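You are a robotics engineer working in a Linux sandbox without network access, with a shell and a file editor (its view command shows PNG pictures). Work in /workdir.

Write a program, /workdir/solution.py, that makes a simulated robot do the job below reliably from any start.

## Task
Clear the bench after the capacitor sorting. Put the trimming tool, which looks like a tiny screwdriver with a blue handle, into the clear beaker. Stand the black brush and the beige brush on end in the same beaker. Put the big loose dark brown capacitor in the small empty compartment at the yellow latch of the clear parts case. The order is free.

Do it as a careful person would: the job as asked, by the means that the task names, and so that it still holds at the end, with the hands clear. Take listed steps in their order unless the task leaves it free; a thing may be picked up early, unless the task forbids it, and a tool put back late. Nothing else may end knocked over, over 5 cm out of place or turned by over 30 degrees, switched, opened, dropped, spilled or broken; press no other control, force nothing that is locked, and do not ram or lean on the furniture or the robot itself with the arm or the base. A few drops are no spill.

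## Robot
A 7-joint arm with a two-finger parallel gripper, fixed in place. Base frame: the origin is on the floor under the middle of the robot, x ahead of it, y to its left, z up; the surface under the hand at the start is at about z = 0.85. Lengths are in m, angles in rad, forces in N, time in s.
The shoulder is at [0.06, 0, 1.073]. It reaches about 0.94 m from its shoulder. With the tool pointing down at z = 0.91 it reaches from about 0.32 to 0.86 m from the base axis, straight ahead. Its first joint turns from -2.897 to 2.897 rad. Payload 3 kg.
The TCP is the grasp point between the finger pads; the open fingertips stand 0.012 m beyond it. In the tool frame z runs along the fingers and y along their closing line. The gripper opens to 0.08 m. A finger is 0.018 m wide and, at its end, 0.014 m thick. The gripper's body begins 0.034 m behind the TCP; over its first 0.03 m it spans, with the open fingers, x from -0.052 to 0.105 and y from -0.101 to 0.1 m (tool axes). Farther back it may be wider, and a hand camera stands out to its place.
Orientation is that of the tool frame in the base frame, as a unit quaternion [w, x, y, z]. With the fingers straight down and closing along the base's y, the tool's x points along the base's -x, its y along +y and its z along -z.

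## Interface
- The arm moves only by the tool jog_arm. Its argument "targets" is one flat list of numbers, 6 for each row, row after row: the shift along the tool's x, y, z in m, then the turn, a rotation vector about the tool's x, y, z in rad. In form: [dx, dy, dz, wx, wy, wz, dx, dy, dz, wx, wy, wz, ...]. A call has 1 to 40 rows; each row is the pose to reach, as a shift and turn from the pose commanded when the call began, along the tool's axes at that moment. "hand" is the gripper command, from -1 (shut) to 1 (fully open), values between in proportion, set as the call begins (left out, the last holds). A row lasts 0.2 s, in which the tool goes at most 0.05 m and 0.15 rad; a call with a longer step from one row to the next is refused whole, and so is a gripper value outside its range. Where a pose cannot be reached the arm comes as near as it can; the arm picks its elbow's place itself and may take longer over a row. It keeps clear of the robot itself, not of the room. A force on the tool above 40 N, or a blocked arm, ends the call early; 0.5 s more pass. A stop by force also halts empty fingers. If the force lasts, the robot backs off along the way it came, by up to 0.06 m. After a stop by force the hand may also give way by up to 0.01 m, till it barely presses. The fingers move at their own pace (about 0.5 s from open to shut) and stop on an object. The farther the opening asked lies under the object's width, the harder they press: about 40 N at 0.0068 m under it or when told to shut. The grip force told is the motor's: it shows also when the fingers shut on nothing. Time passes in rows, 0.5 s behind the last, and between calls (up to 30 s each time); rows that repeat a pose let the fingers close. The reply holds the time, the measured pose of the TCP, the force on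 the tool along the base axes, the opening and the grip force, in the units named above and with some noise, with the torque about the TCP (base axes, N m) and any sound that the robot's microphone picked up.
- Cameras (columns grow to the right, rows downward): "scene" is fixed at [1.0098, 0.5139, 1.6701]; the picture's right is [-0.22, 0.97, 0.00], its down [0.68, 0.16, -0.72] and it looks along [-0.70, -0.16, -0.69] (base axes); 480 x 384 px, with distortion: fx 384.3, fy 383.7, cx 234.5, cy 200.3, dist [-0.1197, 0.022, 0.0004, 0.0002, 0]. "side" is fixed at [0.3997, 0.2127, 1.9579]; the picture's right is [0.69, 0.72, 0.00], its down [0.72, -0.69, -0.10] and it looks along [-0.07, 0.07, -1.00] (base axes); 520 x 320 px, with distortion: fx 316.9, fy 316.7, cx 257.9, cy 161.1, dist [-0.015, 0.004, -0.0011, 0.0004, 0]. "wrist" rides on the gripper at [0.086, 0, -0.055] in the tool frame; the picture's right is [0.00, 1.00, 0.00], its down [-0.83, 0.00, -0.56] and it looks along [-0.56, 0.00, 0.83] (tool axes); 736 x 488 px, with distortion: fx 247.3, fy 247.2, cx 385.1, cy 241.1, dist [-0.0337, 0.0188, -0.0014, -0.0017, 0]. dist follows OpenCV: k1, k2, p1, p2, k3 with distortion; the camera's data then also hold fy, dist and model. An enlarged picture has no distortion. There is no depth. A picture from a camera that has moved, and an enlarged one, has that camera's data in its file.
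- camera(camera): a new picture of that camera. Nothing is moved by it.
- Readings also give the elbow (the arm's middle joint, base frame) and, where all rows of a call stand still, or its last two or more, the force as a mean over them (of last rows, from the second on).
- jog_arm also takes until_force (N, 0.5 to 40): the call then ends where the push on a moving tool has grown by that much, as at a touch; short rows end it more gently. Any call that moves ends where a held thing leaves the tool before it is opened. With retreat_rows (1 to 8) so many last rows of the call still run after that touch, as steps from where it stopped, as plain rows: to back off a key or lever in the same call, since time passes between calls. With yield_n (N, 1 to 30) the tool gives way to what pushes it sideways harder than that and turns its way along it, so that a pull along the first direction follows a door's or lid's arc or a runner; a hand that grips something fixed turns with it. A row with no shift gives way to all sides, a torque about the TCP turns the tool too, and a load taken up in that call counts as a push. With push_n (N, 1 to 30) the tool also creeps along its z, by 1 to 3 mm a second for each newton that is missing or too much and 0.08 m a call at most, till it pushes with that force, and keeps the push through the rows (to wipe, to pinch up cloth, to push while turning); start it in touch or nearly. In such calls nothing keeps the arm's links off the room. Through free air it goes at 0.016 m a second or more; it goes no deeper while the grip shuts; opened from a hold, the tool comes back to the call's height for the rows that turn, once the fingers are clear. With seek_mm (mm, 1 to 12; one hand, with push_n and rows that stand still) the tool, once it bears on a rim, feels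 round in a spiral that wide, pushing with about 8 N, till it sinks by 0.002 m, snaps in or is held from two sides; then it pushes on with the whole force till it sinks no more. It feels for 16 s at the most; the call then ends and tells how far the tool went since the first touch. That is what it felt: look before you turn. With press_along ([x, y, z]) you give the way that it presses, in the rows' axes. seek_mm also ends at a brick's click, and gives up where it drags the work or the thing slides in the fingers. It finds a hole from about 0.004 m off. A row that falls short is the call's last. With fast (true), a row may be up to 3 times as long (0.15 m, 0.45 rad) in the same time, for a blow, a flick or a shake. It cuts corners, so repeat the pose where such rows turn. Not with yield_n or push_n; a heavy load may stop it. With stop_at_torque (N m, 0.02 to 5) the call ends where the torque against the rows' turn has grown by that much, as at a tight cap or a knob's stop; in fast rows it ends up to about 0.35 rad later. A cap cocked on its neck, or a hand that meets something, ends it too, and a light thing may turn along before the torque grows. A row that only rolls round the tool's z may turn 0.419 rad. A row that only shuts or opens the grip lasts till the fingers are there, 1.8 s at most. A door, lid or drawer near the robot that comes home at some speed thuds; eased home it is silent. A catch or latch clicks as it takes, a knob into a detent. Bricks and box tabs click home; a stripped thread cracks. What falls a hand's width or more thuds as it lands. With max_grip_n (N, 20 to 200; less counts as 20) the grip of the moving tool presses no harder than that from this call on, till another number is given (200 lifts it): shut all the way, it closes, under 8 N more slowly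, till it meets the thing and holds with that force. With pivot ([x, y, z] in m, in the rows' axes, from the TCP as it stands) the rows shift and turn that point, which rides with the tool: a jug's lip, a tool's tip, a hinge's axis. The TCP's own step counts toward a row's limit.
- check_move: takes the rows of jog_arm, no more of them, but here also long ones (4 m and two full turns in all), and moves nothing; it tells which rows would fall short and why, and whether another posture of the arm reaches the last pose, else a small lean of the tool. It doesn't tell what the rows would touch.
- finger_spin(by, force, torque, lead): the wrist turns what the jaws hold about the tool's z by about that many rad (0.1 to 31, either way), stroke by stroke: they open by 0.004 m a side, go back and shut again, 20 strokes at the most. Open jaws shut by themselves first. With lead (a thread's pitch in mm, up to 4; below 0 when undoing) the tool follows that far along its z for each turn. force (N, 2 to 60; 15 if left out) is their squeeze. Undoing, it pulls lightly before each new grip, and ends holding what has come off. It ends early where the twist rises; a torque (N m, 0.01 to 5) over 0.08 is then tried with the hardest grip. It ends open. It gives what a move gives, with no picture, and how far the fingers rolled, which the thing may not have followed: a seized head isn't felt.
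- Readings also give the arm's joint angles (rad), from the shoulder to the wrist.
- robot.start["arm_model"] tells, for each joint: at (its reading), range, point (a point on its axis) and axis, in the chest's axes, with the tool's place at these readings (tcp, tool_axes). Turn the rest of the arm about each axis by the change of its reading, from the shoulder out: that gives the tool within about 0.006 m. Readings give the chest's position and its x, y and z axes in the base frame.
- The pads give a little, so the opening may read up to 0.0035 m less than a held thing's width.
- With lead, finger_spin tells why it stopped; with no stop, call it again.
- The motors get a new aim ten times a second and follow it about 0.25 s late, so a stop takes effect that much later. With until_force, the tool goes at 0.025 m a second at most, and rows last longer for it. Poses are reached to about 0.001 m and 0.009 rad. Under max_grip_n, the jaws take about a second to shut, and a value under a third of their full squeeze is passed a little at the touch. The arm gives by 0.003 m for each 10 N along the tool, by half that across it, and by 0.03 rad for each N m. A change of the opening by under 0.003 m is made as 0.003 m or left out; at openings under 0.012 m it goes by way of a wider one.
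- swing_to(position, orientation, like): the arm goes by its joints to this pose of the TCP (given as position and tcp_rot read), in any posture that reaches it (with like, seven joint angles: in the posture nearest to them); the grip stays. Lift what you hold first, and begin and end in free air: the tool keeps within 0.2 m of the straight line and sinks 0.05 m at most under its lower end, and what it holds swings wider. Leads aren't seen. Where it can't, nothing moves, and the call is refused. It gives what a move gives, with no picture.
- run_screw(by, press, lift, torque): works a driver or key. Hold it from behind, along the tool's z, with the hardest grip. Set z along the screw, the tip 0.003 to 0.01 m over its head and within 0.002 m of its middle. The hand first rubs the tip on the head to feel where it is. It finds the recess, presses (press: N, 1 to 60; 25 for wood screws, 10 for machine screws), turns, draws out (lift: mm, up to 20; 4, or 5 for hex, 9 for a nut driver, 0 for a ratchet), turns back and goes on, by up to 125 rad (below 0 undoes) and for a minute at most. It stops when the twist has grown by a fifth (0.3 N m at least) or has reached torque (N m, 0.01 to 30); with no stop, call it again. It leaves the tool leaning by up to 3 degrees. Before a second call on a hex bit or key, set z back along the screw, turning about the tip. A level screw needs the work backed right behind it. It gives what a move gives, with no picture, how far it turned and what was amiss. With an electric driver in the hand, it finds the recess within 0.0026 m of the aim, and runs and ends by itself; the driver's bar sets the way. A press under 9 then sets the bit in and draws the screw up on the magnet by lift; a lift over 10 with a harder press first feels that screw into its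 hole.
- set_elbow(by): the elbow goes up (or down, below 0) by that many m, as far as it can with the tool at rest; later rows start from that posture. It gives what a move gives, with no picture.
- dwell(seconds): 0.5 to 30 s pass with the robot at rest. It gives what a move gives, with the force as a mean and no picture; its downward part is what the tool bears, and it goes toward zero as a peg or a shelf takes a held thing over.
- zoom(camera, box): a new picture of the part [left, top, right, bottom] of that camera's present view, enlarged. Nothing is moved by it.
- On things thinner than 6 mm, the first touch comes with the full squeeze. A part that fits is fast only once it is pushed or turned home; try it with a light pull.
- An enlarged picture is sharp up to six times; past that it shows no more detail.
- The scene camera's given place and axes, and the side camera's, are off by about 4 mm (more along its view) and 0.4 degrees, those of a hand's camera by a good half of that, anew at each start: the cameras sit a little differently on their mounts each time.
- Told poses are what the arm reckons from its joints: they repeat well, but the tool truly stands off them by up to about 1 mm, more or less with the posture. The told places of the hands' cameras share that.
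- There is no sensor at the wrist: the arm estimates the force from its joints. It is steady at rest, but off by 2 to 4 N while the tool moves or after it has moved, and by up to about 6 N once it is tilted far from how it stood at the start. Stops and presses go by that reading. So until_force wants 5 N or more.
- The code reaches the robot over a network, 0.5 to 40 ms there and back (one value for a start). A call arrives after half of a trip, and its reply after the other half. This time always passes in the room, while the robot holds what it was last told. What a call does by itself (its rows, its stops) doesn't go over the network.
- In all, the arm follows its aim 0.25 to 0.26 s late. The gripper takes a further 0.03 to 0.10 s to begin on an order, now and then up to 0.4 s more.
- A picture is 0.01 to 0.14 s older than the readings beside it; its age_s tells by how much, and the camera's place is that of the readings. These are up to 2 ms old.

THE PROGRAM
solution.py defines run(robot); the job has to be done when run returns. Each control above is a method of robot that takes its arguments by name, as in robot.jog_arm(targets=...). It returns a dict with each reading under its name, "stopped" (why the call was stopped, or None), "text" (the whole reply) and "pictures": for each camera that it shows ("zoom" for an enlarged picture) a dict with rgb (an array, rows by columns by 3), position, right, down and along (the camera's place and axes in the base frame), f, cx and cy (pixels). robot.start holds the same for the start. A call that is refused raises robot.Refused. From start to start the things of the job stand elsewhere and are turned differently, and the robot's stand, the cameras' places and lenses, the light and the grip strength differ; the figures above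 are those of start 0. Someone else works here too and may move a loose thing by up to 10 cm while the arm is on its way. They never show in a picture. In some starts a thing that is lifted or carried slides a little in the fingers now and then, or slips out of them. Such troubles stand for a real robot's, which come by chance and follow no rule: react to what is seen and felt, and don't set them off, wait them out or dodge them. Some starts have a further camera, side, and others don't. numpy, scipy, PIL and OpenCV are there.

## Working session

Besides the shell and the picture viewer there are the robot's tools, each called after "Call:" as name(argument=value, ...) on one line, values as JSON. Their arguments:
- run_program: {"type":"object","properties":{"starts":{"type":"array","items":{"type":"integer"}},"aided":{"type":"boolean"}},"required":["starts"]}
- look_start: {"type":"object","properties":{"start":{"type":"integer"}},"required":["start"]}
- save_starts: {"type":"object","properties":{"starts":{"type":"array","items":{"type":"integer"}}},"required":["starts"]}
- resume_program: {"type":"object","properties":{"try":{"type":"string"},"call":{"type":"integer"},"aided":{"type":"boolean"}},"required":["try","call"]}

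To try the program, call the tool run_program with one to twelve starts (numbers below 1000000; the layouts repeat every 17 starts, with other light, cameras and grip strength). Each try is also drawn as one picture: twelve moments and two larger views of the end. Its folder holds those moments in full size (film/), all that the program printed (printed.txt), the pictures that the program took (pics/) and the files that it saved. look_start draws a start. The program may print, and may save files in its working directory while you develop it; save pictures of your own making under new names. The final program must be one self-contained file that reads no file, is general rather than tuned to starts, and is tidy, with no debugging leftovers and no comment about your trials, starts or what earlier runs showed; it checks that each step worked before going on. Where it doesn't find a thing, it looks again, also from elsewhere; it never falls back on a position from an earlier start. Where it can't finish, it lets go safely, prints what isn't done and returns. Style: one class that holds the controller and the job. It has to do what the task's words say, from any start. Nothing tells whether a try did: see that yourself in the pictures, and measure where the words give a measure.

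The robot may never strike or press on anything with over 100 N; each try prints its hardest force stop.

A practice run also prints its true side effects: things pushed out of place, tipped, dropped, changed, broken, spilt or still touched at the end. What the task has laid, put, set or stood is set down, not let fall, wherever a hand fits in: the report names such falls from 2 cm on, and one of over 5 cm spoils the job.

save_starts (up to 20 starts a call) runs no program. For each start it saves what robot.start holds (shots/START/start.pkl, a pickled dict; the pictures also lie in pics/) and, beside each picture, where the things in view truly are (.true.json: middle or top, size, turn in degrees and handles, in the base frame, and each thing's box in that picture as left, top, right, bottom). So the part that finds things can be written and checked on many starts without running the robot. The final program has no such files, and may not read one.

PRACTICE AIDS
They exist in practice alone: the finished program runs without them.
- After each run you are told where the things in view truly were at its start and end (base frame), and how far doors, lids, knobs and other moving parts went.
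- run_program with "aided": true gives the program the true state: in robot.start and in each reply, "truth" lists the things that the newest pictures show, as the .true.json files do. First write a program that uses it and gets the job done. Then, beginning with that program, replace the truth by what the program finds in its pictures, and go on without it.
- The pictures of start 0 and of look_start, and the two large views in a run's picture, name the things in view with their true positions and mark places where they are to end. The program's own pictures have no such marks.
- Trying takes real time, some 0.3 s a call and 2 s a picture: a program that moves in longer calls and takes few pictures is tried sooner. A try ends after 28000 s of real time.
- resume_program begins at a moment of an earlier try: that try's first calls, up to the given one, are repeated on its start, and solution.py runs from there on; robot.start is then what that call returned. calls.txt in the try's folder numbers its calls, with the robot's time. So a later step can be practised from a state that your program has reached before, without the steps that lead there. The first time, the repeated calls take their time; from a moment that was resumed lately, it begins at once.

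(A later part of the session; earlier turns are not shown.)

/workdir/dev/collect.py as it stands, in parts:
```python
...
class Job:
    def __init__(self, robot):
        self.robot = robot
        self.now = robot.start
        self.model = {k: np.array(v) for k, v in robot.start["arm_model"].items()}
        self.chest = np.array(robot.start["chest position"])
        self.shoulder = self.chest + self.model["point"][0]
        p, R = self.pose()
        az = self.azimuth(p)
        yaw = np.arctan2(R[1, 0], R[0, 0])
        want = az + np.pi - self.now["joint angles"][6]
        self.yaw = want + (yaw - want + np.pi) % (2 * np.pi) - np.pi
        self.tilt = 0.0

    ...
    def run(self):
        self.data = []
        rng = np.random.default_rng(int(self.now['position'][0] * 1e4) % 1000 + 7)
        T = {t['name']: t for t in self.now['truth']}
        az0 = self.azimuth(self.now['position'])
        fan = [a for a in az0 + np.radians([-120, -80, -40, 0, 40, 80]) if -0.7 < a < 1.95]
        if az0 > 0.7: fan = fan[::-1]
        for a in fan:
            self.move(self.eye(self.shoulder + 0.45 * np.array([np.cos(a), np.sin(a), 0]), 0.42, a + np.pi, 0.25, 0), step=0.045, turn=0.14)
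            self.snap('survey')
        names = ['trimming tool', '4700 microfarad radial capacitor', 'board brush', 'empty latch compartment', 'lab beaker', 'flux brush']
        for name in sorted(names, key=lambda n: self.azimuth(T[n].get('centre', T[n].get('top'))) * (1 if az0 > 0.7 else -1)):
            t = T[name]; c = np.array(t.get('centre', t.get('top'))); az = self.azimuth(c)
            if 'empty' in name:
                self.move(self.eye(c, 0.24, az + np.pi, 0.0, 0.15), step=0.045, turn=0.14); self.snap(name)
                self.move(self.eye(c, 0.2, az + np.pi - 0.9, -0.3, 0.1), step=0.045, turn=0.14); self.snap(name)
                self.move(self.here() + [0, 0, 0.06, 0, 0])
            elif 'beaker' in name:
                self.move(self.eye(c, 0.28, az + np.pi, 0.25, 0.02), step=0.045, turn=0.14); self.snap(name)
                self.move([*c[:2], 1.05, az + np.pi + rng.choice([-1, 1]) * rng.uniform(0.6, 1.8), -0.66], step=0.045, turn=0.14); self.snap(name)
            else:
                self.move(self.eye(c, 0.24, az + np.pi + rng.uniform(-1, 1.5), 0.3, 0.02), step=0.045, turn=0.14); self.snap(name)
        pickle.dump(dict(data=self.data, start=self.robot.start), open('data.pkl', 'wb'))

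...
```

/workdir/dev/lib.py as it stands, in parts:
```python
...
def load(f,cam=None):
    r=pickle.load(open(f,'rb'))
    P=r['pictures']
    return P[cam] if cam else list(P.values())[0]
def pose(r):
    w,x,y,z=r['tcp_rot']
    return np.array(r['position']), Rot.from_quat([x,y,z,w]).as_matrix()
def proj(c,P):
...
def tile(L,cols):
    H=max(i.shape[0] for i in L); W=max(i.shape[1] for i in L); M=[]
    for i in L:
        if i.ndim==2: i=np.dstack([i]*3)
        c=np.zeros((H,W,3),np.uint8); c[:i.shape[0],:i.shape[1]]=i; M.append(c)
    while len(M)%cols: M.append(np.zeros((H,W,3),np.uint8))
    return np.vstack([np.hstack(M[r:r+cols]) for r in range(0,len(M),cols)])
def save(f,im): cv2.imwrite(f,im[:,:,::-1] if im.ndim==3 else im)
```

View /tmp/a.png

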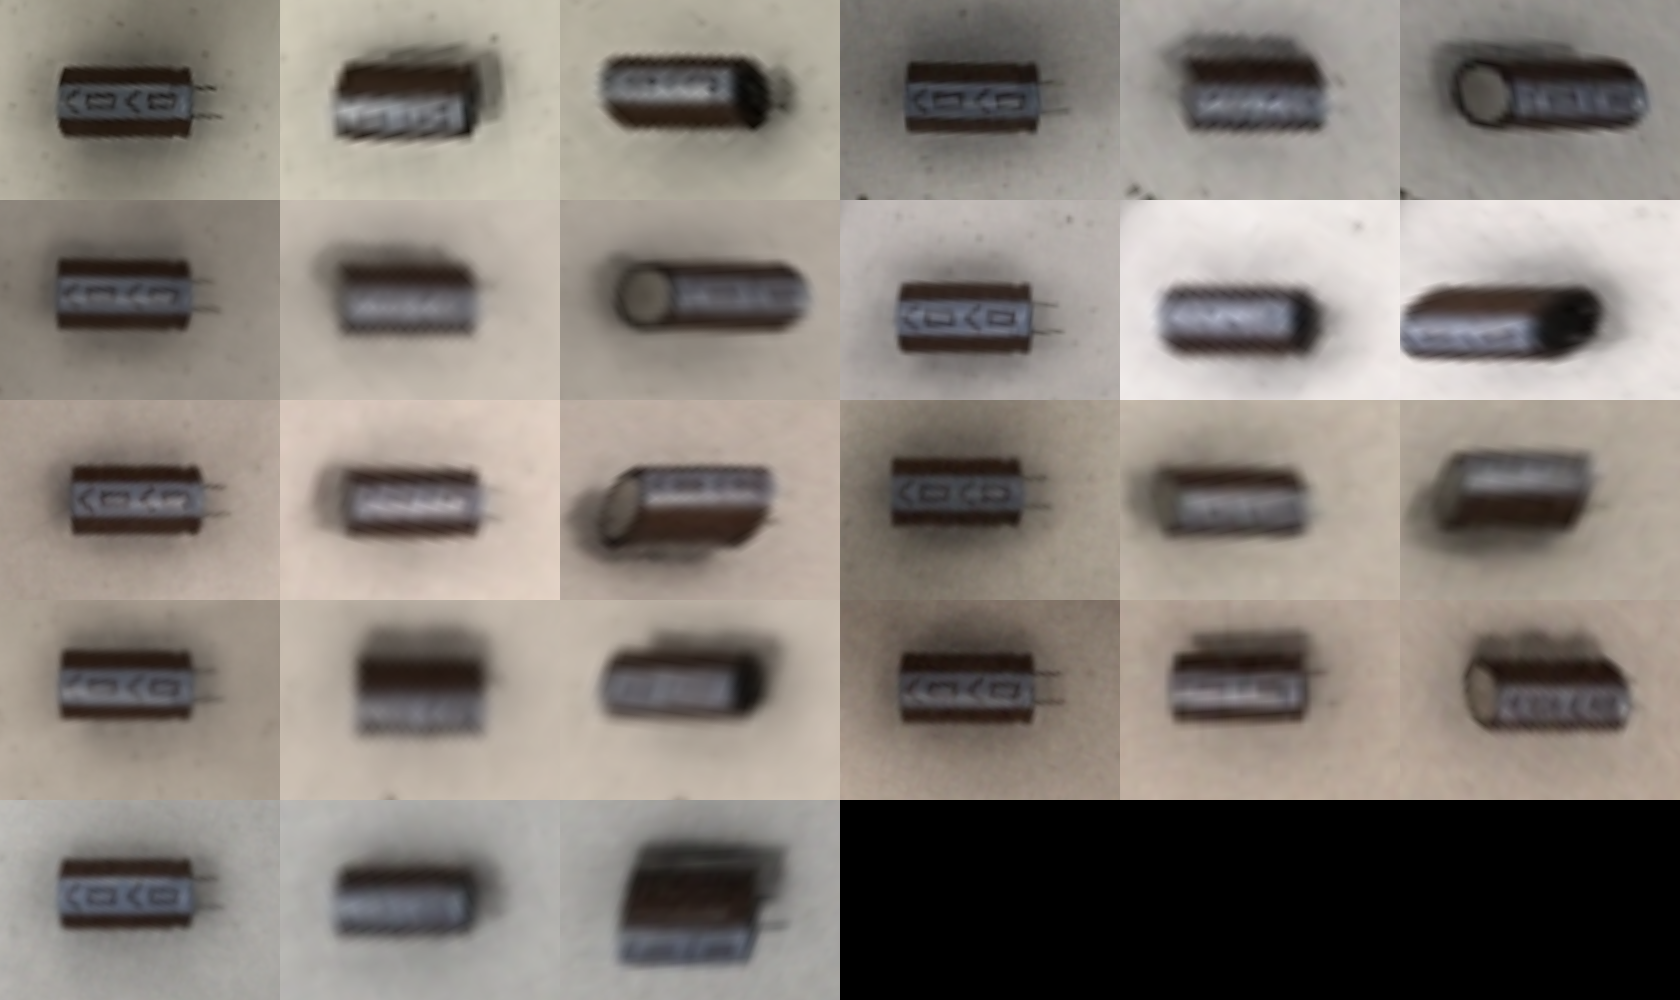

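```bash
cd /workdir; cat > dev/final.py <<'E'
"""Clears the bench: tool and brushes into the beaker, the big capacitor into the parts case.

A pose is [x, y, z, yaw, tilt]: the tool's x heads along yaw and is raised by tilt.
A rod is taken with the hand tilted one way and stood up by tilting the hand the other way.
"""
import itertools

import cv2
import numpy as np
from scipy import ndimage
from scipy.spatial.transform import Rotation

BENCH = 0.85
UP = np.array([0.0, 0.0, 1.0])
RISE = np.array([0.0, 0.0, 1.0, 0.0, 0.0])
SHOULDER = np.array([0.06, 0.0, 1.073])
CAMERA = np.array([0.086, 0.0, -0.055])
PAD_CORNER = (0.0085, 0.0095, -0.006)
WRIST_RANGE = (-2.1, 3.6)
MAP_HALF, MAP_CELL = 1.1, 0.001

RIM_Z, RIM_RADIUS, BEAKER_FLOOR = BENCH + 0.094, 0.0345, BENCH + 0.003
LATCH_Z, CASE_FLOOR = BENCH + 0.0613, BENCH + 0.002

TOOL, BLACK, BEIGE, CAPACITOR = "trimming tool", "black brush", "beige brush", "capacitor"
BEAKER, LATCH = "beaker", "latch"
# Lengths count from the middle of the handle or can toward the blade, bristles or leads.
# down: which way the end lies that goes in first; grips: where the fingers may take hold.
BRUSH = dict(half=0.0525, tip=0.0795, radius=0.005, rest=0.005, tip_radius=0.007, down=-1, grips=(0.0445, 0.038))
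THINGS = {
    TOOL: dict(colour="blue", half=0.023, tip=0.059, radius=0.0065, rest=0.0045, tip_radius=0.0015, down=1, grips=(-0.013,)),
    BLACK: dict(BRUSH, colour="black"),
    BEIGE: dict(BRUSH, colour="tan"),
    CAPACITOR: dict(colour="lump", half=0.0165, tip=0.0235, radius=0.009, rest=0.009, tip_radius=0.004, down=-1, grips=(0.0,)),
}
SURE = {TOOL: 0.5, BLACK: 0.6, BEIGE: 0.5, CAPACITOR: 0.55, BEAKER: 0.42, LATCH: 0.6}


class BenchJob:
    def __init__(self, robot):
        self.robot = robot
        self.now = robot.start
        self.rng = np.random.default_rng(0)
        self.yaw = self.azimuth(self.now["position"]) + np.pi - self.now["joint angles"][6]
        self.mount = np.zeros(3)
        self.known = {}
        self.stowed = {}
        self.held = None
        self.bench_cells = self.grid([0, 0], MAP_HALF, 0.004, BENCH)
        self.bare = np.zeros(self.bench_cells.shape[:2], bool)
        self.covered = np.zeros_like(self.bare)

    # Geometry

    @staticmethod
    def heading(angle):
        return np.stack([np.cos(angle), np.sin(angle), 0 * angle], -1)

    @staticmethod
    def azimuth(point):
        return np.arctan2(point[1] - SHOULDER[1], point[0] - SHOULDER[0])

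    @staticmethod
    def apart(a, b):
        return np.linalg.norm((np.asarray(a)[..., :2] - np.asarray(b)[..., :2]), axis=-1)

    @staticmethod
    def frame(yaw, tilt):
        c, s, ct, st = np.cos(yaw), np.sin(yaw), np.cos(tilt), np.sin(tilt)
        x = np.stack([c * ct, s * ct, st], -1)
        z = np.stack([c * st, s * st, -ct], -1)
        return np.stack([x, np.cross(z, x), z], -1)

    @staticmethod
    def grid(centre, half, step, z):
        ticks = np.arange(-half, half + step / 2, step)
        return np.stack(np.broadcast_arrays(centre[0] + ticks[:, None], centre[1] + ticks, z), -1)

    def yaws(self, point, direction):
        """The headings along a direction that the wrist can turn to over a point."""
        neutral = self.azimuth(point) + np.pi
        turn = (np.arctan2(direction[1], direction[0]) - neutral - WRIST_RANGE[0]) % (2 * np.pi) + WRIST_RANGE[0]
        return [neutral + turn] if turn < WRIST_RANGE[1] else []

    @staticmethod
    def finger_parts(width):
        """Eight corners for each convex piece of the two fingers, in the tool frame."""
        sections = [(0.009, 0, 0.0145, 0.012), (0.009, 0, 0.0145, -0.005),
                    (0.0105, 0.011, 0.0255, -0.022), (0.0105, 0.011, 0.0255, -0.034)]
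        return np.array([[(x, side * (width / 2 + y), z) for half, inner, outer, z in sections[i:i + 2]
                          for x in (-half, half) for y in (inner, outer)] for side in (1, -1) for i in range(3)])

    @staticmethod
    def skin(corners, step):
        """Points on the faces of a six-sided solid."""
        corners = np.reshape(corners, (2, 2, 2, 3))
        counts = [int(np.linalg.norm(np.diff(corners, axis=i), axis=-1).max() / step) + 2 for i in range(3)]
        weights = [np.linspace([1, 0], [0, 1], n) for n in counts]
        points = np.einsum("ai,bj,ck,ijkx->abcx", *weights, corners)
        outer = np.ones(counts, bool)
        outer[1:-1, 1:-1, 1:-1] = False
        return points[outer]

    def hand_points(self, width):
        """Fingers, body, camera and wrist as points in the tool frame."""
        boxes = [((-0.021, 0.021), (-0.102, 0.102), (-0.045, -0.034), 0.005),
                 ((-0.028, 0.028), (-0.104, 0.104), (-0.125, -0.045), 0.008),
                 ((-0.052, -0.030), (-0.017, 0.017), (-0.083, -0.045), 0.006),
                 ((0.074, 0.109), (-0.016, 0.016), (-0.084, -0.048), 0.006),
                 ((0.030, 0.080), (-0.012, 0.012), (-0.100, -0.068), 0.008),
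                 ((-0.075, 0.045), (-0.075, 0.045), (-0.150, -0.105), 0.015)]
        points = [self.skin(part, 0.004) for part in self.finger_parts(width)]
        points += [self.skin(list(itertools.product(x, y, z)), step) for x, y, z, step in boxes]
        ring = self.heading(np.arange(0, 2 * np.pi, 0.13))
        points += [ring * (0.1 + 0.06 * np.sin(a)) + UP * (0.06 * np.cos(a) - 0.207) for a in (0, 0.5, 1.0, 1.5)]
        return np.vstack(points)

    def thing_points(self, name, pose, step=0.003):
        shape, along = THINGS[name], pose["along"]
        side = np.cross(along, UP + [0.01, 0.02, 0])
        side /= np.linalg.norm(side)
        angles = np.arange(0, 2 * np.pi, step / 0.006)
        ring = np.outer(np.cos(angles), side) + np.outer(np.sin(angles), np.cross(along, side))
        lengths = np.linspace(-shape["half"], shape["tip"], int((shape["half"] + shape["tip"]) / step) + 1)
        radii = np.where(lengths > shape["half"], shape["tip_radius"], shape["radius"])
        return (pose["centre"] + lengths[:, None, None] * along + radii[:, None, None] * ring).reshape(-1, 3)

    def load_points(self, width):
        points = self.hand_points(width)
        return np.vstack([points, self.thing_points(self.held["name"], self.held)]) if self.held else points

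    # The room as a height map

    def relief(self, margin, without=None):
        """Height of whatever stands at each millimetre of the bench, widened by a margin."""
        def cell(points):
            return np.round((np.asarray(points)[..., 1::-1] + MAP_HALF) / MAP_CELL).astype(np.int32)

        def rectangle(origin, along, lengths, half_width):
            across = np.cross(UP, along) * half_width
            return cell([origin + along * lengths[i] + across * side for i, side in ((0, 1), (1, 1), (1, -1), (0, -1))])

        coarse = self.clutter()
        size = 4 * len(coarse) - 3
        ground = cv2.resize(coarse, (size, size), interpolation=cv2.INTER_NEAREST)
        for name, pose in self.known.items():
            if name in THINGS:
                shape = THINGS[name]
                outline = rectangle(pose["centre"], pose["along"], (-shape["half"] - 0.008, shape["tip"] + 0.008), shape["radius"] + 0.008)
                cv2.fillConvexPoly(ground, outline, BENCH)
        if LATCH in self.known:
            edge, inward = self.known[LATCH]["centre"], self.known[LATCH]["along"]
            cv2.fillConvexPoly(ground, rectangle(edge, inward, (-0.004, 0.26), 0.165), LATCH_Z)
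            cv2.fillConvexPoly(ground, rectangle(edge, inward, (-0.02, 0), 0.033), LATCH_Z)
            cv2.fillConvexPoly(ground, rectangle(edge, inward, (0.001, 0.069), 0.0295), CASE_FLOOR)
        solids = [self.thing_points(name, pose, 0.001) for name, pose in {**self.known, **self.stowed}.items()
                  if name in THINGS and name not in (without, CAPACITOR if CAPACITOR in self.stowed else None)]
        if BEAKER in self.known:
            middle = tuple(cell(self.known[BEAKER]["centre"]).tolist())
            cv2.circle(ground, middle, 39, RIM_Z + 0.001, -1)
            cv2.circle(ground, middle, 32, BEAKER_FLOOR, -1)
        for points in solids:
            index = np.clip(cell(points), 0, size - 1)
            np.maximum.at(ground, (index[:, 1], index[:, 0]), points[:, 2])
        cv2.fillConvexPoly(ground, rectangle(np.zeros(3), -self.heading(0.0), (0.08, 0.4), 0.3), 2.0)
        return cv2.dilate(ground, self.disc(2 * margin / MAP_CELL) if margin < 0.008 else np.ones((int(2 * margin / MAP_CELL) | 1,) * 2))

    def clutter(self):
        """Bench never seen bare carries something: small spots and the heaps by the case are low, the rest tall."""
        heights = np.full(self.bare.shape, BENCH, np.float32)
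        count, labels, stats, _ = cv2.connectedComponentsWithStats(cv2.morphologyEx(self.bare.astype(np.uint8), cv2.MORPH_OPEN, self.disc(7)))
        if count < 2:
            return heights
        top = labels == 1 + stats[1:, cv2.CC_STAT_AREA].argmax()
        bench = cv2.fillConvexPoly(np.zeros(top.shape, np.uint8), cv2.convexHull(cv2.findNonZero(top.astype(np.uint8))), 1)
        taken = cv2.morphologyEx(cv2.erode(bench, self.disc(5)) & ~self.bare & self.covered, cv2.MORPH_OPEN, np.ones((2, 2), np.uint8))
        bulky = cv2.morphologyEx(taken, cv2.MORPH_OPEN, self.disc(9)) > 0
        heaps = self.apart(self.bench_cells, self.known[LATCH]["centre"]) < 0.36 if LATCH in self.known else False
        heights[taken > 0] += 0.02
        heights[bulky] = BENCH + 0.16
        heights[(taken > 0) & heaps] = BENCH + 0.038
        return heights

    @staticmethod
    def lowest(ground, places, points):
        """How low the TCP may sink at each place, with these points riding on it."""
        at = ((np.atleast_2d(places)[:, None, 1::-1] + MAP_HALF) / MAP_CELL).astype(np.float32) + (points[:, 1::-1] / MAP_CELL).astype(np.float32)
        return (cv2.remap(ground, at, None, cv2.INTER_NEAREST, borderMode=cv2.BORDER_REPLICATE) - points[:, 2].astype(np.float32)).max(1)

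    # Motion

    def tool(self):
        w, x, y, z = self.now["tcp_rot"]
        return np.array(self.now["position"]), Rotation.from_quat([x, y, z, w]).as_matrix()

    def here(self):
        position, axes = self.tool()
        turn = np.arctan2(axes[0, 1], -axes[1, 1]) - self.yaw
        return np.r_[position, self.yaw + (turn + np.pi) % (2 * np.pi) - np.pi, np.arctan2(axes[2, 0], -axes[2, 2])]

    def rows(self, path):
        position, axes = self.tool()
        turns = Rotation.from_matrix(axes.T @ self.frame(path[:, 3], path[:, 4])).as_rotvec()
        return np.hstack([(path[:, :3] - position) @ axes, turns]).ravel().tolist()

    def steps(self, stops, step, turn):
        stops = np.vstack([self.here(), *stops])
        change = np.diff(stops, axis=0)
        effort = np.maximum(np.linalg.norm(change[:, :3], axis=1) / step, np.linalg.norm(change[:, 3:], axis=1) / turn)
        marks = np.r_[0, np.cumsum(effort + 1e-6)]
        times = np.linspace(0, marks[-1], int(marks[-1]) + 2)[1:]
        return np.stack([np.interp(times, marks, column) for column in stops.T], 1)

    def move(self, *stops, step=0.03, turn=0.1, **options):
        """Goes through the stops; False if a touch ended the move early."""
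        path = self.steps(stops, step, turn)
        for part in np.array_split(path, len(path) // 40 + 1):
            self.yaw = (self.here()[3] + part[-1, 3]) / 2
            self.now = self.robot.jog_arm(targets=self.rows(part), **options)
            self.yaw = self.here()[3]
            self.check_hold()
            if self.now["stopped"]:
                return False
        miss = np.abs(self.here() - path[-1])
        if miss[:3].max() > 0.006 or miss[3:].max() > 0.06:
            raise RuntimeError("the arm fell short of its aim")
        return True

    def check_hold(self):
        if self.held and self.now["width"] < 0.004:
            position, axes = self.tool()
            self.known[self.held["name"]] = dict(centre=position + axes @ self.held["centre"], along=axes @ self.held["along"], fit=0.0)
            self.held = None
            raise RuntimeError("it slipped from the fingers")

    def grip(self, width):
        self.now = self.robot.jog_arm(targets=[0.0] * 18, hand=float(np.clip(width / 0.04 - 1, -1, 1)))

    def sweep(self, goal, count):
        """Poses from here to the goal on an arc round the shoulder."""
        here = self.here()
        path = np.linspace(here, goal, count)
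        angles = np.linspace(self.azimuth(here), self.azimuth(goal), count)
        radii = np.linspace(self.apart(here, SHOULDER), self.apart(goal, SHOULDER), count)
        path[:, :2] = (SHOULDER + radii[:, None] * self.heading(angles))[:, :2]
        return path

    def travel(self, goal, width=None):
        """Goes to a pose in free air, rising over whatever stands on the way."""
        points = self.load_points(max(width or 0, self.now["width"]))
        ground = self.relief(0.012)
        path = self.sweep(goal, 41)
        clearance = 0.02 if self.held else 0.035
        needs = np.array([self.lowest(ground, pose, points @ self.frame(*pose[3:]).T)[0] for pose in path]) + clearance
        if needs.max() > 1.5:
            raise RuntimeError("the way leads past the robot's stand")
        spans = np.maximum(np.abs(np.arange(41) - np.arange(41)[:, None]) - 2, 0)
        path[:, 2] = np.maximum(path[:, 2], (needs - 0.01 * spans).max(1))
        options = dict(step=0.03, turn=0.1) if self.held else dict(step=0.04, turn=0.13)
        if width is not None:
            options["hand"] = width / 0.04 - 1
        if not ((path[0, 2] < self.here()[2] + 0.003 or self.move(path[0])) and self.move(*path, **options)):
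            raise RuntimeError("the arm met something on its way")

    def reaches(self, goal):
        """Whether the arm can go over to a pose and down onto it."""
        path = self.sweep(goal, 12)[1:]
        path[:, 2] = max(self.now["position"][2], goal[2] + 0.1)
        return "would fall short" not in self.robot.check_move(targets=self.rows(np.vstack([path, goal])))

    def strain(self, pose):
        """Grows as a pose folds the arm tight, stretches it out or winds up the wrist."""
        reach = np.linalg.norm(pose[:3] - 0.21 * self.frame(*pose[3:])[:, 2] - SHOULDER)
        turn = abs(pose[3] - self.azimuth(pose) - np.pi - np.mean(WRIST_RANGE))
        return 10 * max(0.38 - reach, reach - 0.72, 0) + max(turn - 1.6, 0) + 0.05 * turn

    def sink(self, goal):
        """Lowers the hand by feel; returns how far above the goal it ended."""
        if self.here()[2] < goal[2] + 0.015 or self.move(goal + 0.01 * RISE, step=0.005, until_force=6):
            self.move(goal, step=0.002, until_force=6)
        return self.now["position"][2] - goal[2]

    # Pictures

    @staticmethod
    def ramp(value, zero, one):
        return np.clip((value - zero) / (one - zero), 0, 1).astype(np.float32)

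    @staticmethod
    def disc(size):
        return cv2.getStructuringElement(cv2.MORPH_ELLIPSE, (int(size) | 1,) * 2)

    @staticmethod
    def pixels(view, points):
        rays = (points - view["eye"]).astype(np.float32) @ view["lens"].T.astype(np.float32)
        return rays[..., :2] / np.maximum(rays[..., 2:], 1e-3)

    def sample(self, view, layer, points):
        at = self.pixels(view, points)
        return cv2.remap(view[layer], at.reshape(len(at), -1, 2), None, cv2.INTER_LINEAR).reshape(at.shape[:-1])

    def look(self):
        return self.digest(self.robot.camera(camera="wrist")["pictures"]["wrist"])

    def digest(self, picture):
        """Undistorts a wrist picture and splits it into layers that depend little on the light."""
        matrix = np.array([[picture["f"], 0, picture["cx"]], [0, picture.get("fy", picture["f"]), picture["cy"]], [0, 0, 1]])
        rgb = cv2.undistort(picture["rgb"], matrix, np.array(picture.get("dist", np.zeros(5))))
        position, axes = self.tool()
        view = dict(eye=picture["position"] + axes @ self.mount, tcp=position, axes=axes,
                    lens=matrix @ np.array([picture["right"], picture["down"], picture["along"]]))
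        seen = np.pad(np.ones(np.subtract(rgb.shape[:2], 6), np.uint8), 3)
        for part in self.finger_parts(self.now["width"]):
            cv2.fillConvexPoly(seen, cv2.convexHull(self.pixels(view, position + part @ axes.T).astype(np.int32)), 0)
        seen[int(self.pixels(view, position + axes @ [0.019, 0, -0.034])[1]):] = 0
        seen = cv2.erode(seen, self.disc(15), borderValue=1)
        smooth = cv2.GaussianBlur(rgb.astype(np.float32), (0, 0), 0.7) + 4
        grey = smooth.mean(2)
        white = np.median(smooth[(seen > 0) & (grey > 0.75 * np.percentile(grey[seen > 0], 93))], 0)
        scale = picture["f"] / max(view["eye"][2] - BENCH, 0.12)
        shade = grey / cv2.morphologyEx(cv2.GaussianBlur(grey, (0, 0), 1.5), cv2.MORPH_CLOSE, np.ones((int(0.05 * scale) | 1,) * 2, np.uint8))
        warm = np.log(smooth[..., 0] / smooth[..., 2] * white[2] / white[0])
        ramp = self.ramp
        dark = ramp(shade, 0.65, 0.45)
        solid = np.maximum(ramp(shade, 0.68, 0.5), ramp(np.abs(warm), 0.12, 0.28))
        view.update(
            seen=seen.astype(np.float32), grey=grey, shade=shade,
            lump=cv2.morphologyEx(solid, cv2.MORPH_CLOSE, self.disc(0.008 * scale)),
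            blue=ramp(-warm, 0.35, 0.7) * ramp(shade, 0.65, 0.5),
            black=dark * ramp(np.abs(warm), 0.4, 0.22),
            brown=dark * ramp(warm, 0.1, 0.3),
            tan=ramp(warm, 0.12, 0.32) * ramp(warm, 1.3, 1.0) * ramp(shade, 0.3, 0.45),
            yellow=ramp(warm, 0.5, 1.1) * ramp(smooth[..., 1] / smooth[..., 0], 0.4, 0.55) * ramp(smooth[..., 0] / white[0], 0.4, 0.6),
            line=ramp(grey / cv2.morphologyEx(grey, cv2.MORPH_CLOSE, self.disc(4 + 0.004 * scale)), 0.95, 0.72),
            bare=(1 - solid) * ramp(grey / white.mean(), 0.5, 0.6))
        return view

    def climb(self, score, start, spread, rounds=7):
        """Refines a guess by ever narrower random trials."""
        best, spread = np.array(start, float), np.array(spread, float)
        for _ in range(rounds):
            trials = best + self.rng.normal(size=(250, len(best))) * spread
            trials[0] = best
            best = trials[np.argsort(-score(trials))[:8]].mean(0)
            spread = spread * 0.62
        return best, float(score(best[None])[0])

    def calibrate(self, view):
        """Finds how the camera sits on its mount from the edges of the dark finger pads."""
        x, y, z = PAD_CORNER
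        share = np.linspace(0.15, 0.85, 10)[:, None]
        edge = np.vstack([share * [0, 0, 0.016], share * [-2 * x, 0, 0]]) + [x, y + self.now["width"] / 2, z]

        def contrast(shifts):
            total = 0
            for offset in (0.0003, 0.0006, 0.001, -0.0003, -0.0006, -0.001):
                points = edge + [0, offset, 0]
                points = np.vstack([points, points * [1, -1, 1]]) - shifts[:, None]
                total += np.sign(offset) * np.log(self.sample(view, "grey", view["tcp"] + points @ view["axes"].T) + 1).mean(1)
            return total / 3

        shift, fit = self.climb(contrast, np.zeros(3), [0.003] * 3, 10)
        if fit > 0.4:
            self.mount = self.mount + shift
            view["eye"] = view["eye"] + view["axes"] @ shift

    def patch(self, view, layer, centre, along, across, lengths, widths):
        """Mean of a layer over a small lattice, for each of many poses."""
        s, t = (v.reshape(-1, 1) for v in np.meshgrid(lengths, widths))
        points = centre[:, None] + s * along[:, None] + t * across[:, None]
        seen = self.sample(view, "seen", points)
        return (self.sample(view, layer, points) * seen).sum(1) / np.maximum(seen.sum(1), 0.3 * len(s))

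    def likeness(self, view, name, centre, along, step=0.003):
        """How well the picture shows a thing at each of many poses, 1 at best."""
        shape = THINGS[name]
        half, radius, colour = shape["half"], shape["radius"], shape["colour"]
        across = np.cross(along, centre - view["eye"])
        across /= np.linalg.norm(across, axis=1, keepdims=True) + 1e-9

        def mean(layer, lengths, widths):
            return self.patch(view, layer, centre, along, across, lengths, widths)

        body = np.linspace(0.001 - half, half - 0.001, int(2 * half / step) + 2)
        inner = np.linspace(0.001 - radius, radius - 0.001, 4)
        outer = radius + np.array([0.0015, 0.004])
        ends, beyond = half - np.array([0.001, 0.003]), half + np.array([0.001, 0.003, 0.006])
        score = 0.75 * (mean(colour, body, inner) - mean(colour, body, np.r_[-outer, outer]))
        if name in (BLACK, BEIGE):
            tuft = mean("brown", half + np.linspace(0.012, 0.026, 5), inner[1:3]) - mean("brown", beyond + 0.027, inner[1:3])
            return score + 0.25 * (mean(colour, -ends, inner) - mean(colour, -beyond, inner) + tuft - 1)
        score += 0.25 * (mean(colour, np.r_[-ends, ends], inner) - mean(colour, np.r_[-beyond, beyond], inner))
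        if name == CAPACITOR:
            score += 0.4 * (self.ramp(mean("brown", body, np.linspace(0.002 - radius, radius - 0.002, 7)), 0, 0.2) - 1)
            around = [mean(colour, side * (half + np.array([0.011, 0.015])), inner) for side in (1, -1)]
            around += [mean(colour, body, side * (radius + np.array([0.006, 0.01]))) for side in (1, -1)]
            score -= 0.35 * np.max(around, 0)
        return score

    def find(self, view, name, around, half):
        """Poses at which the picture shows a thing near a place, the best first."""
        finder = {BEAKER: self.find_rim, LATCH: self.find_latch}.get(name)
        found = finder(view, around, half) if finder else self.find_lying(view, name, around, half)
        return sorted(found, key=lambda pose: -pose["fit"])

    def find_lying(self, view, name, around, half):
        z = BENCH + THINGS[name]["rest"]

        def score(x, step=0.003):
            return self.likeness(view, name, np.c_[x[:, :2], np.full(len(x), z)], self.heading(x[:, 2]), step)

        cells = self.grid(around, half, 0.004, z)
        filled = self.sample(view, THINGS[name]["colour"], cells) * self.sample(view, "seen", cells)
        cells = cells[(filled > 0.5) & (cv2.blur(filled, (13, 13)) < 0.55) & (self.apart(cells, SHOULDER) < 0.85)]
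        if not len(cells):
            return []
        angles = np.arange(0, 2 * np.pi, 0.13) if name in (BLACK, BEIGE) else np.arange(0, np.pi, 0.2)
        scores = np.array([score(np.c_[cells[:, :2], np.full(len(cells), angle)], 0.015) for angle in angles])
        best = scores.max(0)
        found = []
        while len(found) < 3 and best.max() > 0.15:
            k = best.argmax()
            x, fit = self.climb(score, [*cells[k, :2], angles[scores[:, k].argmax()]], [0.003, 0.003, 0.08])
            centre, along = np.r_[x[:2], z], self.heading(x[2])
            if name == TOOL:
                along = max(along, -along, key=lambda way: self.blade(view, centre, way))
            found.append(dict(centre=centre, along=along, fit=fit))
            best[self.apart(cells, cells[k]) < 0.04] = 0
        return found

    def blade(self, view, centre, along):
        """Strength of a thin line leaving the tool's handle this way."""
        points = centre + np.linspace(0.028, 0.056, 30)[:, None, None] * along + np.linspace(-0.006, 0.006, 25)[:, None] * np.cross(UP, along)
        profile = np.median(self.sample(view, "shade", points), 0)
        return np.abs(profile[8:-8] - (profile[3:-13] + profile[13:-3]) / 2).max()

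    def find_rim(self, view, around, half):
        ring = self.heading(np.arange(0, 2 * np.pi, np.pi / 24))

        def score(x):
            centre = np.c_[x, np.full(len(x), RIM_Z)][:, None]
            on, inside, outside = (self.sample(view, "line", centre + ring * (RIM_RADIUS + d)) for d in (0, -0.004, 0.005))
            return ((on - (inside + outside) / 2) * self.sample(view, "seen", centre + ring * RIM_RADIUS)).mean(1)

        cells = self.grid(around, half + 0.04, 0.0015, RIM_Z)
        off_rim = np.abs(self.apart(self.grid([0, 0], 0.042, 0.0015, 0.0), [0, 0]) - RIM_RADIUS)
        on, beside = (np.exp(-((off_rim - d) / 0.001) ** 2) for d in (0, 0.0045))
        response = cv2.filter2D(self.sample(view, "line", cells) * self.sample(view, "seen", cells), -1, on / on.sum() - beside / beside.sum())
        x, fit = self.climb(score, cells.reshape(-1, 3)[response.argmax(), :2], [0.001, 0.001])
        return [dict(centre=np.r_[x, RIM_Z], fit=fit)]

    def find_latch(self, view, around, half):
        """The middle of the latch's inner edge, and the way into the case."""
        span, depth, lip = np.linspace(-0.029, 0.029, 12), np.linspace(-0.012, -0.002, 4), np.array([0.0005, 0.0015, 0.003])

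        def score(x):
            centre, inward = np.c_[x[:, :2], np.full(len(x), LATCH_Z)], self.heading(x[:, 2])

            def mean(lengths, widths):
                return self.patch(view, "yellow", centre, inward, np.cross(UP, inward), lengths, widths)

            ends = mean(depth, np.r_[lip - 0.0318, 0.0318 - lip]) - mean(depth, np.r_[-lip - 0.0318, 0.0318 + lip])
            return (ends + mean(-lip, span) - mean(lip, span) + mean(depth - 0.004, span) - mean([-0.04, 0.01], span)) / 3

        cells = self.grid(around, half + 0.04, 0.002, LATCH_Z)
        mask = self.sample(view, "yellow", cells) * self.sample(view, "seen", cells) > 0.5
        count, labels, stats, _ = cv2.connectedComponentsWithStats(mask.astype(np.uint8))
        found = []
        for k in range(1, count):
            if 150 < stats[k, cv2.CC_STAT_AREA] < 900:
                points = cells[labels == k][:, :2]
                middle = points.mean(0)
                inward = np.linalg.eigh(np.cov(points.T))[1][:, 0]
                inward = inward * np.sign(inward @ (middle - SHOULDER[:2]))
                x, fit = self.climb(score, [*(middle + 0.011 * inward), np.arctan2(inward[1], inward[0])], [0.003, 0.003, 0.1])
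                found.append(dict(centre=np.r_[x[:2], LATCH_Z], along=self.heading(x[2]), fit=fit))
        return found

    def find_standing(self, views, name):
        """The pose at which several pictures show a rod with its foot on the beaker's floor."""
        shape = THINGS[name]
        floor = np.r_[self.known[BEAKER]["centre"][:2], BEAKER_FLOOR + 0.002]
        foot_to_middle = shape["tip"] if shape["down"] > 0 else shape["half"]

        def poses(x):
            upward = np.c_[x[:, 2:], np.sqrt(np.maximum(1 - (x[:, 2:] ** 2).sum(1), 0.01))]
            return floor + x[:, :2] @ np.eye(2, 3) + upward * foot_to_middle, -shape["down"] * upward

        def score(x, step=0.004):
            outside = np.maximum(np.linalg.norm(x[:, :2], axis=1) - 0.033, 0)
            return np.mean([self.likeness(view, name, *poses(x), step) for view in views], 0) - 30 * outside

        feet, tops = (self.heading(self.rng.uniform(0, 7, 5000))[:, :2] * 0.029 * self.rng.uniform(0, 1, (5000, 1)) ** power for power in (0.4, 0.1))
        rise = 0.05 if name == TOOL else 0.092
        trials = np.c_[feet, (tops - feet) / np.hypot(rise, self.apart(tops, feet))[:, None]]
        starts = trials[np.argsort(-score(trials, 0.015))[:3]]
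        x, fit = max((self.climb(score, start, [0.004, 0.004, 0.05, 0.05]) for start in starts), key=lambda result: result[1])
        centre, along = poses(x[None])
        return dict(centre=centre[0], along=along[0], fit=fit)

    # Looking for things

    def look_from(self, eye, tilt):
        yaw = self.azimuth(eye) + np.pi
        self.travel(np.r_[eye - self.frame(yaw, tilt) @ CAMERA, yaw, tilt], None if self.held else 0.08)
        view = self.look()
        if not self.held:
            if not self.mount.any():
                self.calibrate(view)
            near = self.apart(self.bench_cells, view["eye"]) < 1.6 * (view["eye"][2] - BENCH)
            seen = near & (self.sample(view, "seen", self.bench_cells) > 0.9)
            self.covered |= seen
            self.bare |= seen & (self.sample(view, "bare", self.bench_cells) > 0.6)
        return view

    def look_at(self, place, height=0.26, aside=0.0):
        radius = self.apart(place, SHOULDER)
        stand = np.clip(radius - 0.02, 0.28, 0.62)
        eye = np.r_[(SHOULDER + stand * self.heading(self.azimuth(place) + aside / stand))[:2], BENCH + height]
        return self.look_from(eye, min(0.4 - np.arctan2(radius - stand, height) * 0.7, 0.3))

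    def survey(self, names, radius, height, shift=0.0):
        """Looks over all the bench within reach; returns for each name the likely places, the best first."""
        angles = np.arange(1.7 - shift, -0.8, -0.6)
        if self.azimuth(self.now["position"]) < angles.mean():
            angles = angles[::-1]
        leads = {name: [] for name in names}
        for angle in angles:
            view = self.look_from(np.r_[(SHOULDER + radius * self.heading(angle))[:2], BENCH + height], 0.15)
            for name in names:
                leads[name] += self.find(view, name, SHOULDER + (radius + 0.15) * self.heading(angle), 0.42)
        return {name: sorted((pose for pose in poses if pose["fit"] > 0.6 * SURE[name]), key=lambda pose: -pose["fit"]) for name, poses in leads.items()}

    def spot(self, view, name, around, half):
        """Notes where the picture surely shows a thing; False if it does not."""
        found = self.find(view, name, around, half)
        if not found or found[0]["fit"] < SURE[name]:
            return False
        if name == BEAKER and BEAKER in self.known:
            for rod in set(self.stowed) - {CAPACITOR}:
                self.stowed[rod]["centre"] += found[0]["centre"] - self.known[BEAKER]["centre"]
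        self.known[name] = found[0]
        return True

    def locate(self, name):
        """Finds a thing from close by, searching the bench if need be; returns the picture that shows it."""
        def places():
            if name in self.known:
                yield self.known[name]["centre"]
            for sweep in ((0.38, 0.46, 0.3), (0.5, 0.34, 0.0)):
                yield from (pose["centre"] for pose in self.survey([name], *sweep)[name][:3])

        for place in places():
            for _ in range(3):
                view = self.look_at(place, 0.3 if name == BEAKER else 0.25)
                if not self.spot(view, name, place, 0.2):
                    break
                if self.apart(self.known[name]["centre"], place) < 0.05:
                    return view
                place = self.known[name]["centre"]
        self.known.pop(name, None)
        raise RuntimeError(f"the {name} is nowhere to be seen")

    def inspect_beaker(self):
        """Looks into the beaker from two sides and notes which rods stand in it, and how."""
        views = [self.locate(BEAKER), self.look_at(self.known[BEAKER]["centre"], 0.28, -0.13)]
        for name in (TOOL, BLACK, BEIGE):
            pose = self.find_standing(views, name)
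            self.stowed.pop(name, None)
            if pose["fit"] > 0.3:
                self.stowed[name] = pose
                self.known.pop(name, None)

    def compartment(self):
        return np.r_[(self.known[LATCH]["centre"] + 0.035 * self.known[LATCH]["along"])[:2], CASE_FLOOR]

    def inspect_case(self):
        view = self.locate(LATCH)
        inward = self.known[LATCH]["along"][None]
        lattice = np.linspace(-0.03, 0.03, 25)
        brown = self.patch(view, "brown", (self.compartment() + 0.012 * UP)[None], inward, np.cross(UP, inward), lattice, lattice * 0.8)[0]
        print("brown", brown)
        self.stowed[CAPACITOR] = dict(centre=self.compartment(), along=inward[0], fit=brown)

    # Handling

    def grasp_pose(self, name, pose, grip, yaw, tilt):
        """The hand's pose with its pads' lower corner beside the thing, just clear of the bench."""
        corner = 0.012 * np.sin(tilt) - 0.009 * np.cos(tilt) if tilt else 0.0
        point = pose["centre"] + grip * pose["along"] - corner * self.heading(yaw)
        return np.r_[point[:2], BENCH + 0.012 * np.cos(tilt) + 0.009 * np.sin(tilt) + 0.0012, yaw, tilt]

    def grasps(self, name, pose, ground, upright):
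        """The grasps that the surroundings leave room for, the best first."""
        shape = THINGS[name]
        if upright:
            choices = itertools.product((0.0, 0.012, -0.012) if name != CAPACITOR else (0.0,), (1, -1), (0.0,))
        else:
            choices = itertools.product(shape["grips"], (shape["down"],), (0.7, 0.56, 0.42))
        found = []
        for (grip, way, tilt), play in itertools.product(choices, (0.02, 0.01)):
            for yaw in self.yaws(pose["centre"], way * pose["along"]):
                goal = self.grasp_pose(name, pose, grip, yaw, tilt)
                width = 2 * shape["radius"] + play
                if self.lowest(ground, goal, self.hand_points(width) @ self.frame(yaw, tilt).T)[0] < goal[2]:
                    cost = self.strain(goal) - 2 * tilt - 50 * play + 30 * abs(grip - (0 if upright else shape["grips"][0]))
                    found.append(dict(goal=goal, grip=grip, width=width, cost=cost))
        return sorted(found, key=lambda grasp: grasp["cost"])

    def choose_grasp(self, name, upright):
        for margin in (0.006, 0.002):
            for grasp in self.grasps(name, self.known[name], self.relief(margin, name), upright)[:6]:
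                if self.reaches(grasp["goal"]):
                    return grasp
        return None

    def pick(self, name):
        """Takes a thing up; returns whether the grasp is one to put it away with."""
        view = self.locate(name)
        if BEAKER in self.known:
            self.spot(view, BEAKER, self.known[BEAKER]["centre"], 0.12)
        grasp = None if name == CAPACITOR else self.choose_grasp(name, False)
        ready = name == CAPACITOR or grasp is not None
        grasp = grasp or self.choose_grasp(name, True)
        if grasp is None:
            raise RuntimeError("there is no room for the fingers")
        planned = self.known[name]
        self.travel(grasp["goal"] + 0.06 * RISE, grasp["width"])
        if not self.spot(self.look(), name, planned["centre"], 0.03):
            raise RuntimeError("it is no longer under the hand")
        pose = self.known[name]
        pose["along"] = pose["along"] * np.sign(pose["along"] @ planned["along"])
        turn = np.cross(planned["along"], pose["along"])[2]
        if self.apart(pose["centre"], planned["centre"]) > 0.008 or abs(turn) > 0.2:
            raise RuntimeError("it has been moved")
        goal = self.grasp_pose(name, pose, grasp["grip"], grasp["goal"][3] + turn, grasp["goal"][4])
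        self.move(np.r_[goal[:2], self.here()[2], goal[3:]])
        if self.sink(goal) > 0.004:
            raise RuntimeError("the hand met something on its way down")
        self.grip(0)
        if not -0.006 < self.now["width"] - 2 * THINGS[name]["radius"] < 0.003:
            raise RuntimeError("the fingers did not close on it")
        position, axes = self.tool()
        self.held = dict(name=name, centre=(pose["centre"] - position) @ axes * [1, 0, 1], along=pose["along"] @ axes * [1, 0, 1])
        del self.known[name]
        self.move(self.here() + 0.03 * RISE, step=0.01)
        return ready

    def let_go(self, play):
        name, self.held = self.held["name"], None
        self.grip(self.now["width"] + play)
        return name

    def lay_down(self):
        """Lays the held thing on a free part of the bench, turned so that it is easy to take."""
        name, along = self.held["name"], self.held["along"]
        ground = self.relief(0.015)
        here = self.here()
        tilt = float(np.clip(np.arctan(along[2] / along[0]), -0.2, 0.7))
        room = cv2.distanceTransform(self.bare.astype(np.uint8), cv2.DIST_L2, 3)[::5, ::5]
        cells = self.bench_cells[::5, ::5]
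        costs = self.apart(cells, here) + np.abs(self.apart(cells, SHOULDER) - 0.5) - 0.012 * np.minimum(room, 20) + 9 * (room < 8)
        points = self.load_points(self.now["width"] + 0.02)
        for place in cells.reshape(-1, 3)[np.argsort(costs.ravel())[:60]]:
            for turn in (1.2, -1.2, 0.6, -0.6, 1.8, 0.0, 2.4):
                yaw = self.azimuth(place) + np.pi + turn
                axes = self.frame(yaw, tilt)
                goal = np.r_[(place - axes @ self.held["centre"])[:2], BENCH - (points @ axes[2]).min() + 0.0005, yaw, tilt]
                pose = dict(centre=place + THINGS[name]["rest"] * UP, along=self.heading(yaw) * np.sign(along[0]), fit=0.0)
                if (self.lowest(ground, goal, points @ axes.T)[0] < goal[2]
                        and any(grasp["cost"] < -1.7 for grasp in self.grasps(name, pose, ground, False)) and self.reaches(goal)):
                    self.travel(goal + 0.02 * RISE)
                    self.sink(goal)
                    self.known[self.let_go(0.016)] = pose
                    self.move(self.here() + 0.05 * RISE, step=0.01)
                    return
        raise RuntimeError("there is no free place to lay it down")

    def placements(self, middle, floor, attitudes, play):
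        """For each yaw and tilt, the pose near a middle that gets the held thing lowest; the best first."""
        ground = self.relief(0.002)
        points = self.load_points(self.now["width"] + play)
        thing = self.thing_points(self.held["name"], self.held)
        offsets = self.grid([0, 0], 0.022, 0.002, 0.0)
        found = []
        for yaw, tilt in attitudes:
            axes = self.frame(yaw, tilt)
            places = middle + offsets.reshape(-1, 3)
            heights = self.lowest(ground, places, points @ axes.T).reshape(offsets.shape[:2]) + 0.002
            gaps = np.minimum(heights + (thing @ axes[2]).min() - floor, 0.06)
            costs = gaps + ndimage.gaussian_filter(gaps, 1.5, mode="constant", cval=0.06)
            k = costs.argmin()
            goal = np.r_[places[k, :2], heights.flat[k], yaw, tilt]
            found.append(dict(goal=goal, gap=gaps.flat[k], cost=costs.flat[k] + 0.01 * self.strain(goal)))
        return sorted(found, key=lambda placement: placement["cost"])

    def stow(self):
        """Lowers the held thing into its place and lets go of it there."""
        name = self.held["name"]
        mark = LATCH if name == CAPACITOR else BEAKER
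        for _ in range(5):
            if name == CAPACITOR:
                middle, floor, play = self.compartment(), CASE_FLOOR, 0.005
                along_wall = np.cross(UP, self.known[LATCH]["along"])
                attitudes = [(yaw, tilt) for way in (1, -1) for yaw in self.yaws(middle, way * along_wall) for tilt in (-0.3, -0.15, 0.15, 0.3)]
            else:
                middle, floor, play = self.known[BEAKER]["centre"], BEAKER_FLOOR, 0.007
                down = THINGS[name]["down"] * self.held["along"]
                upright = np.arctan2(down[2], down[0]) - np.pi / 2
                attitudes = [(self.azimuth(middle) + np.pi + turn, upright + lean) for turn in np.arange(*WRIST_RANGE, 0.3) for lean in (0.17, 0.3)]
            plan = next((plan for plan in self.placements(middle, floor, attitudes, play)[:14] if plan["gap"] < 0.045 and self.reaches(plan["goal"])), None)
            if plan is None:
                raise RuntimeError("the hand finds no way in")
            planned = self.known[mark]["centre"]
            self.travel(plan["goal"] + (0.06 if name == CAPACITOR else 0.11) * RISE)
            view = self.look()
            if not self.spot(view, mark, planned, 0.12):
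                self.locate(mark)
                continue
            shift = self.known[mark]["centre"] - planned
            if np.linalg.norm(shift) > 0.008:
                continue
            goal = self.placements(middle + shift, floor, [plan["goal"][3:]], play)[0]["goal"]
            above = np.r_[goal[:2], self.here()[2], goal[3:]]
            self.move(above)
            if self.sink(goal) > 0.008:
                self.move(above, step=0.01)
                continue
            self.let_go(play)
            away = np.r_[-0.025 * self.frame(*goal[3:])[:, 2] + 0.015 * UP, 0, 0] if mark == BEAKER else 0.03 * RISE
            self.move(self.here() + away, step=0.006)
            self.move(self.here() + 0.05 * RISE, step=0.012, hand=-0.3)
            return
        raise RuntimeError("it does not go in")

    def put_away(self, name):
        if not self.pick(name):
            self.lay_down()
            return
        self.stow()
        if name == CAPACITOR:
            self.inspect_case()
        else:
            self.inspect_beaker()

    def recover(self):
        """Leaves the hand empty and in free air."""
        if self.held:
            self.lay_down()
        else:
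            if self.now["width"] < 0.03:
                self.grip(self.now["width"] + 0.008)
            self.move(self.here() + max(1.0 - self.now["position"][2], 0.0) * RISE, step=0.012)

    def run(self):
        self.known = {name: poses[0] for name, poses in self.survey(list(SURE), 0.38, 0.46).items() if poses}
        self.locate(LATCH)
        self.locate(BEAKER)
        for name in THINGS:
            for _ in range(6):
                if name in self.stowed:
                    break
                try:
                    self.put_away(name)
                except (RuntimeError, self.robot.Refused) as trouble:
                    print(f"{name}: {trouble}")
                    self.recover()
        missing = [name for name in THINGS if name not in self.stowed]
        print("Not put away: " + ", ".join(missing) if missing else "The bench is cleared.")


def run(robot):
    BenchJob(robot).run()
E
cat > /tmp/c.py <<'E'
import sys,time; sys.path.insert(0,'/workdir/dev')
from lib import *
import final as F, types
np.set_printoptions(precision=1,suppress=True,linewidth=200)
N={F.TOOL:'trimming tool',F.BLACK:'board brush',F.BEIGE:'flux brush',F.CAPACITOR:'4700 microfarad radial capacitor'}
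OFF={F.TOOL:-0.018,F.BLACK:-0.0135,F.BEIGE:-0.0135,F.CAPACITOR:-0.0035}
M=[]
for s in range(17,26):
    A=pickle.load(open(f'/workdir/runs/005_start{s}/data.pkl','rb')); D=A['data']
    T={t['name']:t for t in A['start']['truth']}
    P=F.BenchJob(types.SimpleNamespace(start=A['start']))
    def V(d): P.now=d['now']; return P.digest(d['pic'])
    S=[d for d in D if d['tag']=='survey']
    P.calibrate(V(S[0]))
    SV=[V(d) for d in S]
    for view in SV+[V(d) for d in D if d['tag']!='survey']:
        near = P.apart(P.bench_cells, view["eye"]) < 1.6 * (view["eye"][2] - F.BENCH)
        seen = near & (P.sample(view, "seen", P.bench_cells) > 0.9)
        P.covered |= seen
        P.bare |= seen & (P.sample(view, "bare", P.bench_cells) > 0.6)
    t0=time.time(); o=f'{s} '
    for k,n in N.items():
        t=T[n]; a=np.radians(t['yaw']); c=np.array(t['centre'])+OFF[k]*np.array([np.cos(a),np.sin(a),0])
        G=[f for v in SV for f in P.find(v,k,v['eye'],0.5)]
        good=[round(f['fit'],2) for f in G if np.linalg.norm((f['centre']-c)[:2])<0.015]; bad=max([0]+[round(f['fit'],2) for f in G if np.linalg.norm((f['centre']-c)[:2])>=0.015])
        d=[d for d in D if d['tag']==n][0]; v=V(d); G=P.find(v,k,c,0.2); f=G[0]; P.known[k]=f
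        da=np.degrees(np.arctan2(f['along'][1],f['along'][0])-a); da=(da+180)%360-180
        o+=f"| {k[:5]} {max(good+[0])}/{bad} close {[round(f['fit'],2) for f in G]} {np.linalg.norm((f['centre']-c)[:2])*1000:.1f} {da:.0f} "
    for k,tag in [(F.BEAKER,'lab beaker'),(F.LATCH,'empty latch compartment')]:
        t=T[tag]; P.spot(V([d for d in D if d['tag']==tag][0]),k,t.get('centre',t.get('top')),0.2)
    t1=time.time(); g=P.relief(0.002); print(o,round(t1-t0),round(time.time()-t1,2))
    im=cv2.applyColorMap(np.clip((g-0.845)/0.18*255,0,255).astype(np.uint8),cv2.COLORMAP_JET)[...,::-1].copy()
    im[cv2.resize((~P.bare).astype(np.uint8),g.shape[::-1])*(g<0.851)>0]=60
    M.append(cv2.resize(im[750:2150,700:2100],None,fx=0.4,fy=0.4,interpolation=cv2.INTER_AREA))
save('/tmp/a.png',tile(M,3))
E
python3 /tmp/c.py
```

```text
17 | trimm 0.71/0.52 close [0.91] 0.9 -0 | black 0.79/0.42 close [0.9, 0.32, 0.25] 0.4 0 | beige 0.85/0.37 close [0.93, 0.28, 0.24] 1.1 -0 | capac 0.83/0.48 close [0.87, 0.54, 0.3] 1.5 180  5 0.02
18 | trimm 0.79/0.42 close [0.89, 0.23] 0.7 0 | black 0.87/0.7 close [0.93, 0.27, 0.24] 1.4 0 | beige 0.86/0.26 close [0.94, 0.27] 0.7 0 | capac 0.73/0.41 close [0.88] 1.4 -1  5 0.02
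19 | trimm 0.6/0.42 close [0.79, 0.32, 0.29] 0.9 1 | black 0.82/0.64 close [0.91, 0.29, 0.17] 1.0 -1 | beige 0.79/0.34 close [0.93] 0.6 -0 | capac 0.64/0.43 close [0.89, 0.48, 0.26] 0.7 -0  6 0.02
20 | trimm 0.75/0.41 close [0.85] 1.0 1 | black 0.88/0.61 close [0.94, 0.37, 0.27] 1.2 0 | beige 0.82/0.16 close [0.91, 0.2] 0.6 -0 | capac 0.74/0.52 close [0.94, 0.24] 1.0 -179  5 0.02
21 | trimm 0.66/0.42 close [0.82, 0.3, 0.3] 0.8 0 | black 0.87/0.65 close [0.91, 0.32, 0.26] 0.7 1 | beige 0.8/0.21 close [0.91, 0.25] 0.4 -0 | capac 0.72/0.54 close [0.92, 0.22] 1.2 -0  5 0.04
22 | trimm 0.63/0.41 close [0.78, 0.4, 0.33] 0.4 0 | black 0.9/0.63 close [0.91, 0.28, 0.22] 1.3 0 | beige 0.77/0.26 close [0.95] 0.6 -1 | capac 0.69/0.46 close [0.83, 0.21] 1.5 0  5 0.02
23 | trimm 0.69/0.39 close [0.77, 0.38, 0.26] 0.4 -1 | black 0.89/0.63 close [0.9, 0.36, 0.2] 1.7 -1 | beige 0.81/0.34 close [0.93] 0.5 1 | capac 0.63/0.51 close [0.89, 0.18] 1.2 179  5 0.03
24 | trimm 0.64/0.42 close [0.83] 0.5 1 | black 0.89/0.5 close [0.78, 0.37, 0.35] 0.7 -0 | beige 0.81/0.3 close [0.91, 0.26, 0.24] 0.4 0 | capac 0.69/0.51 close [0.86, 0.51, 0.47] 1.6 -1  5 0.02
25 | trimm 0.75/0.39 close [0.81] 0.2 1 | black 0.84/0.58 close [0.92, 0.26] 0.7 -0 | beige 0.85/0.22 close [0.95] 0.4 0 | capac 0.73/0.6 close [0.89, 0.19] 1.1 180  4 0.03
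```

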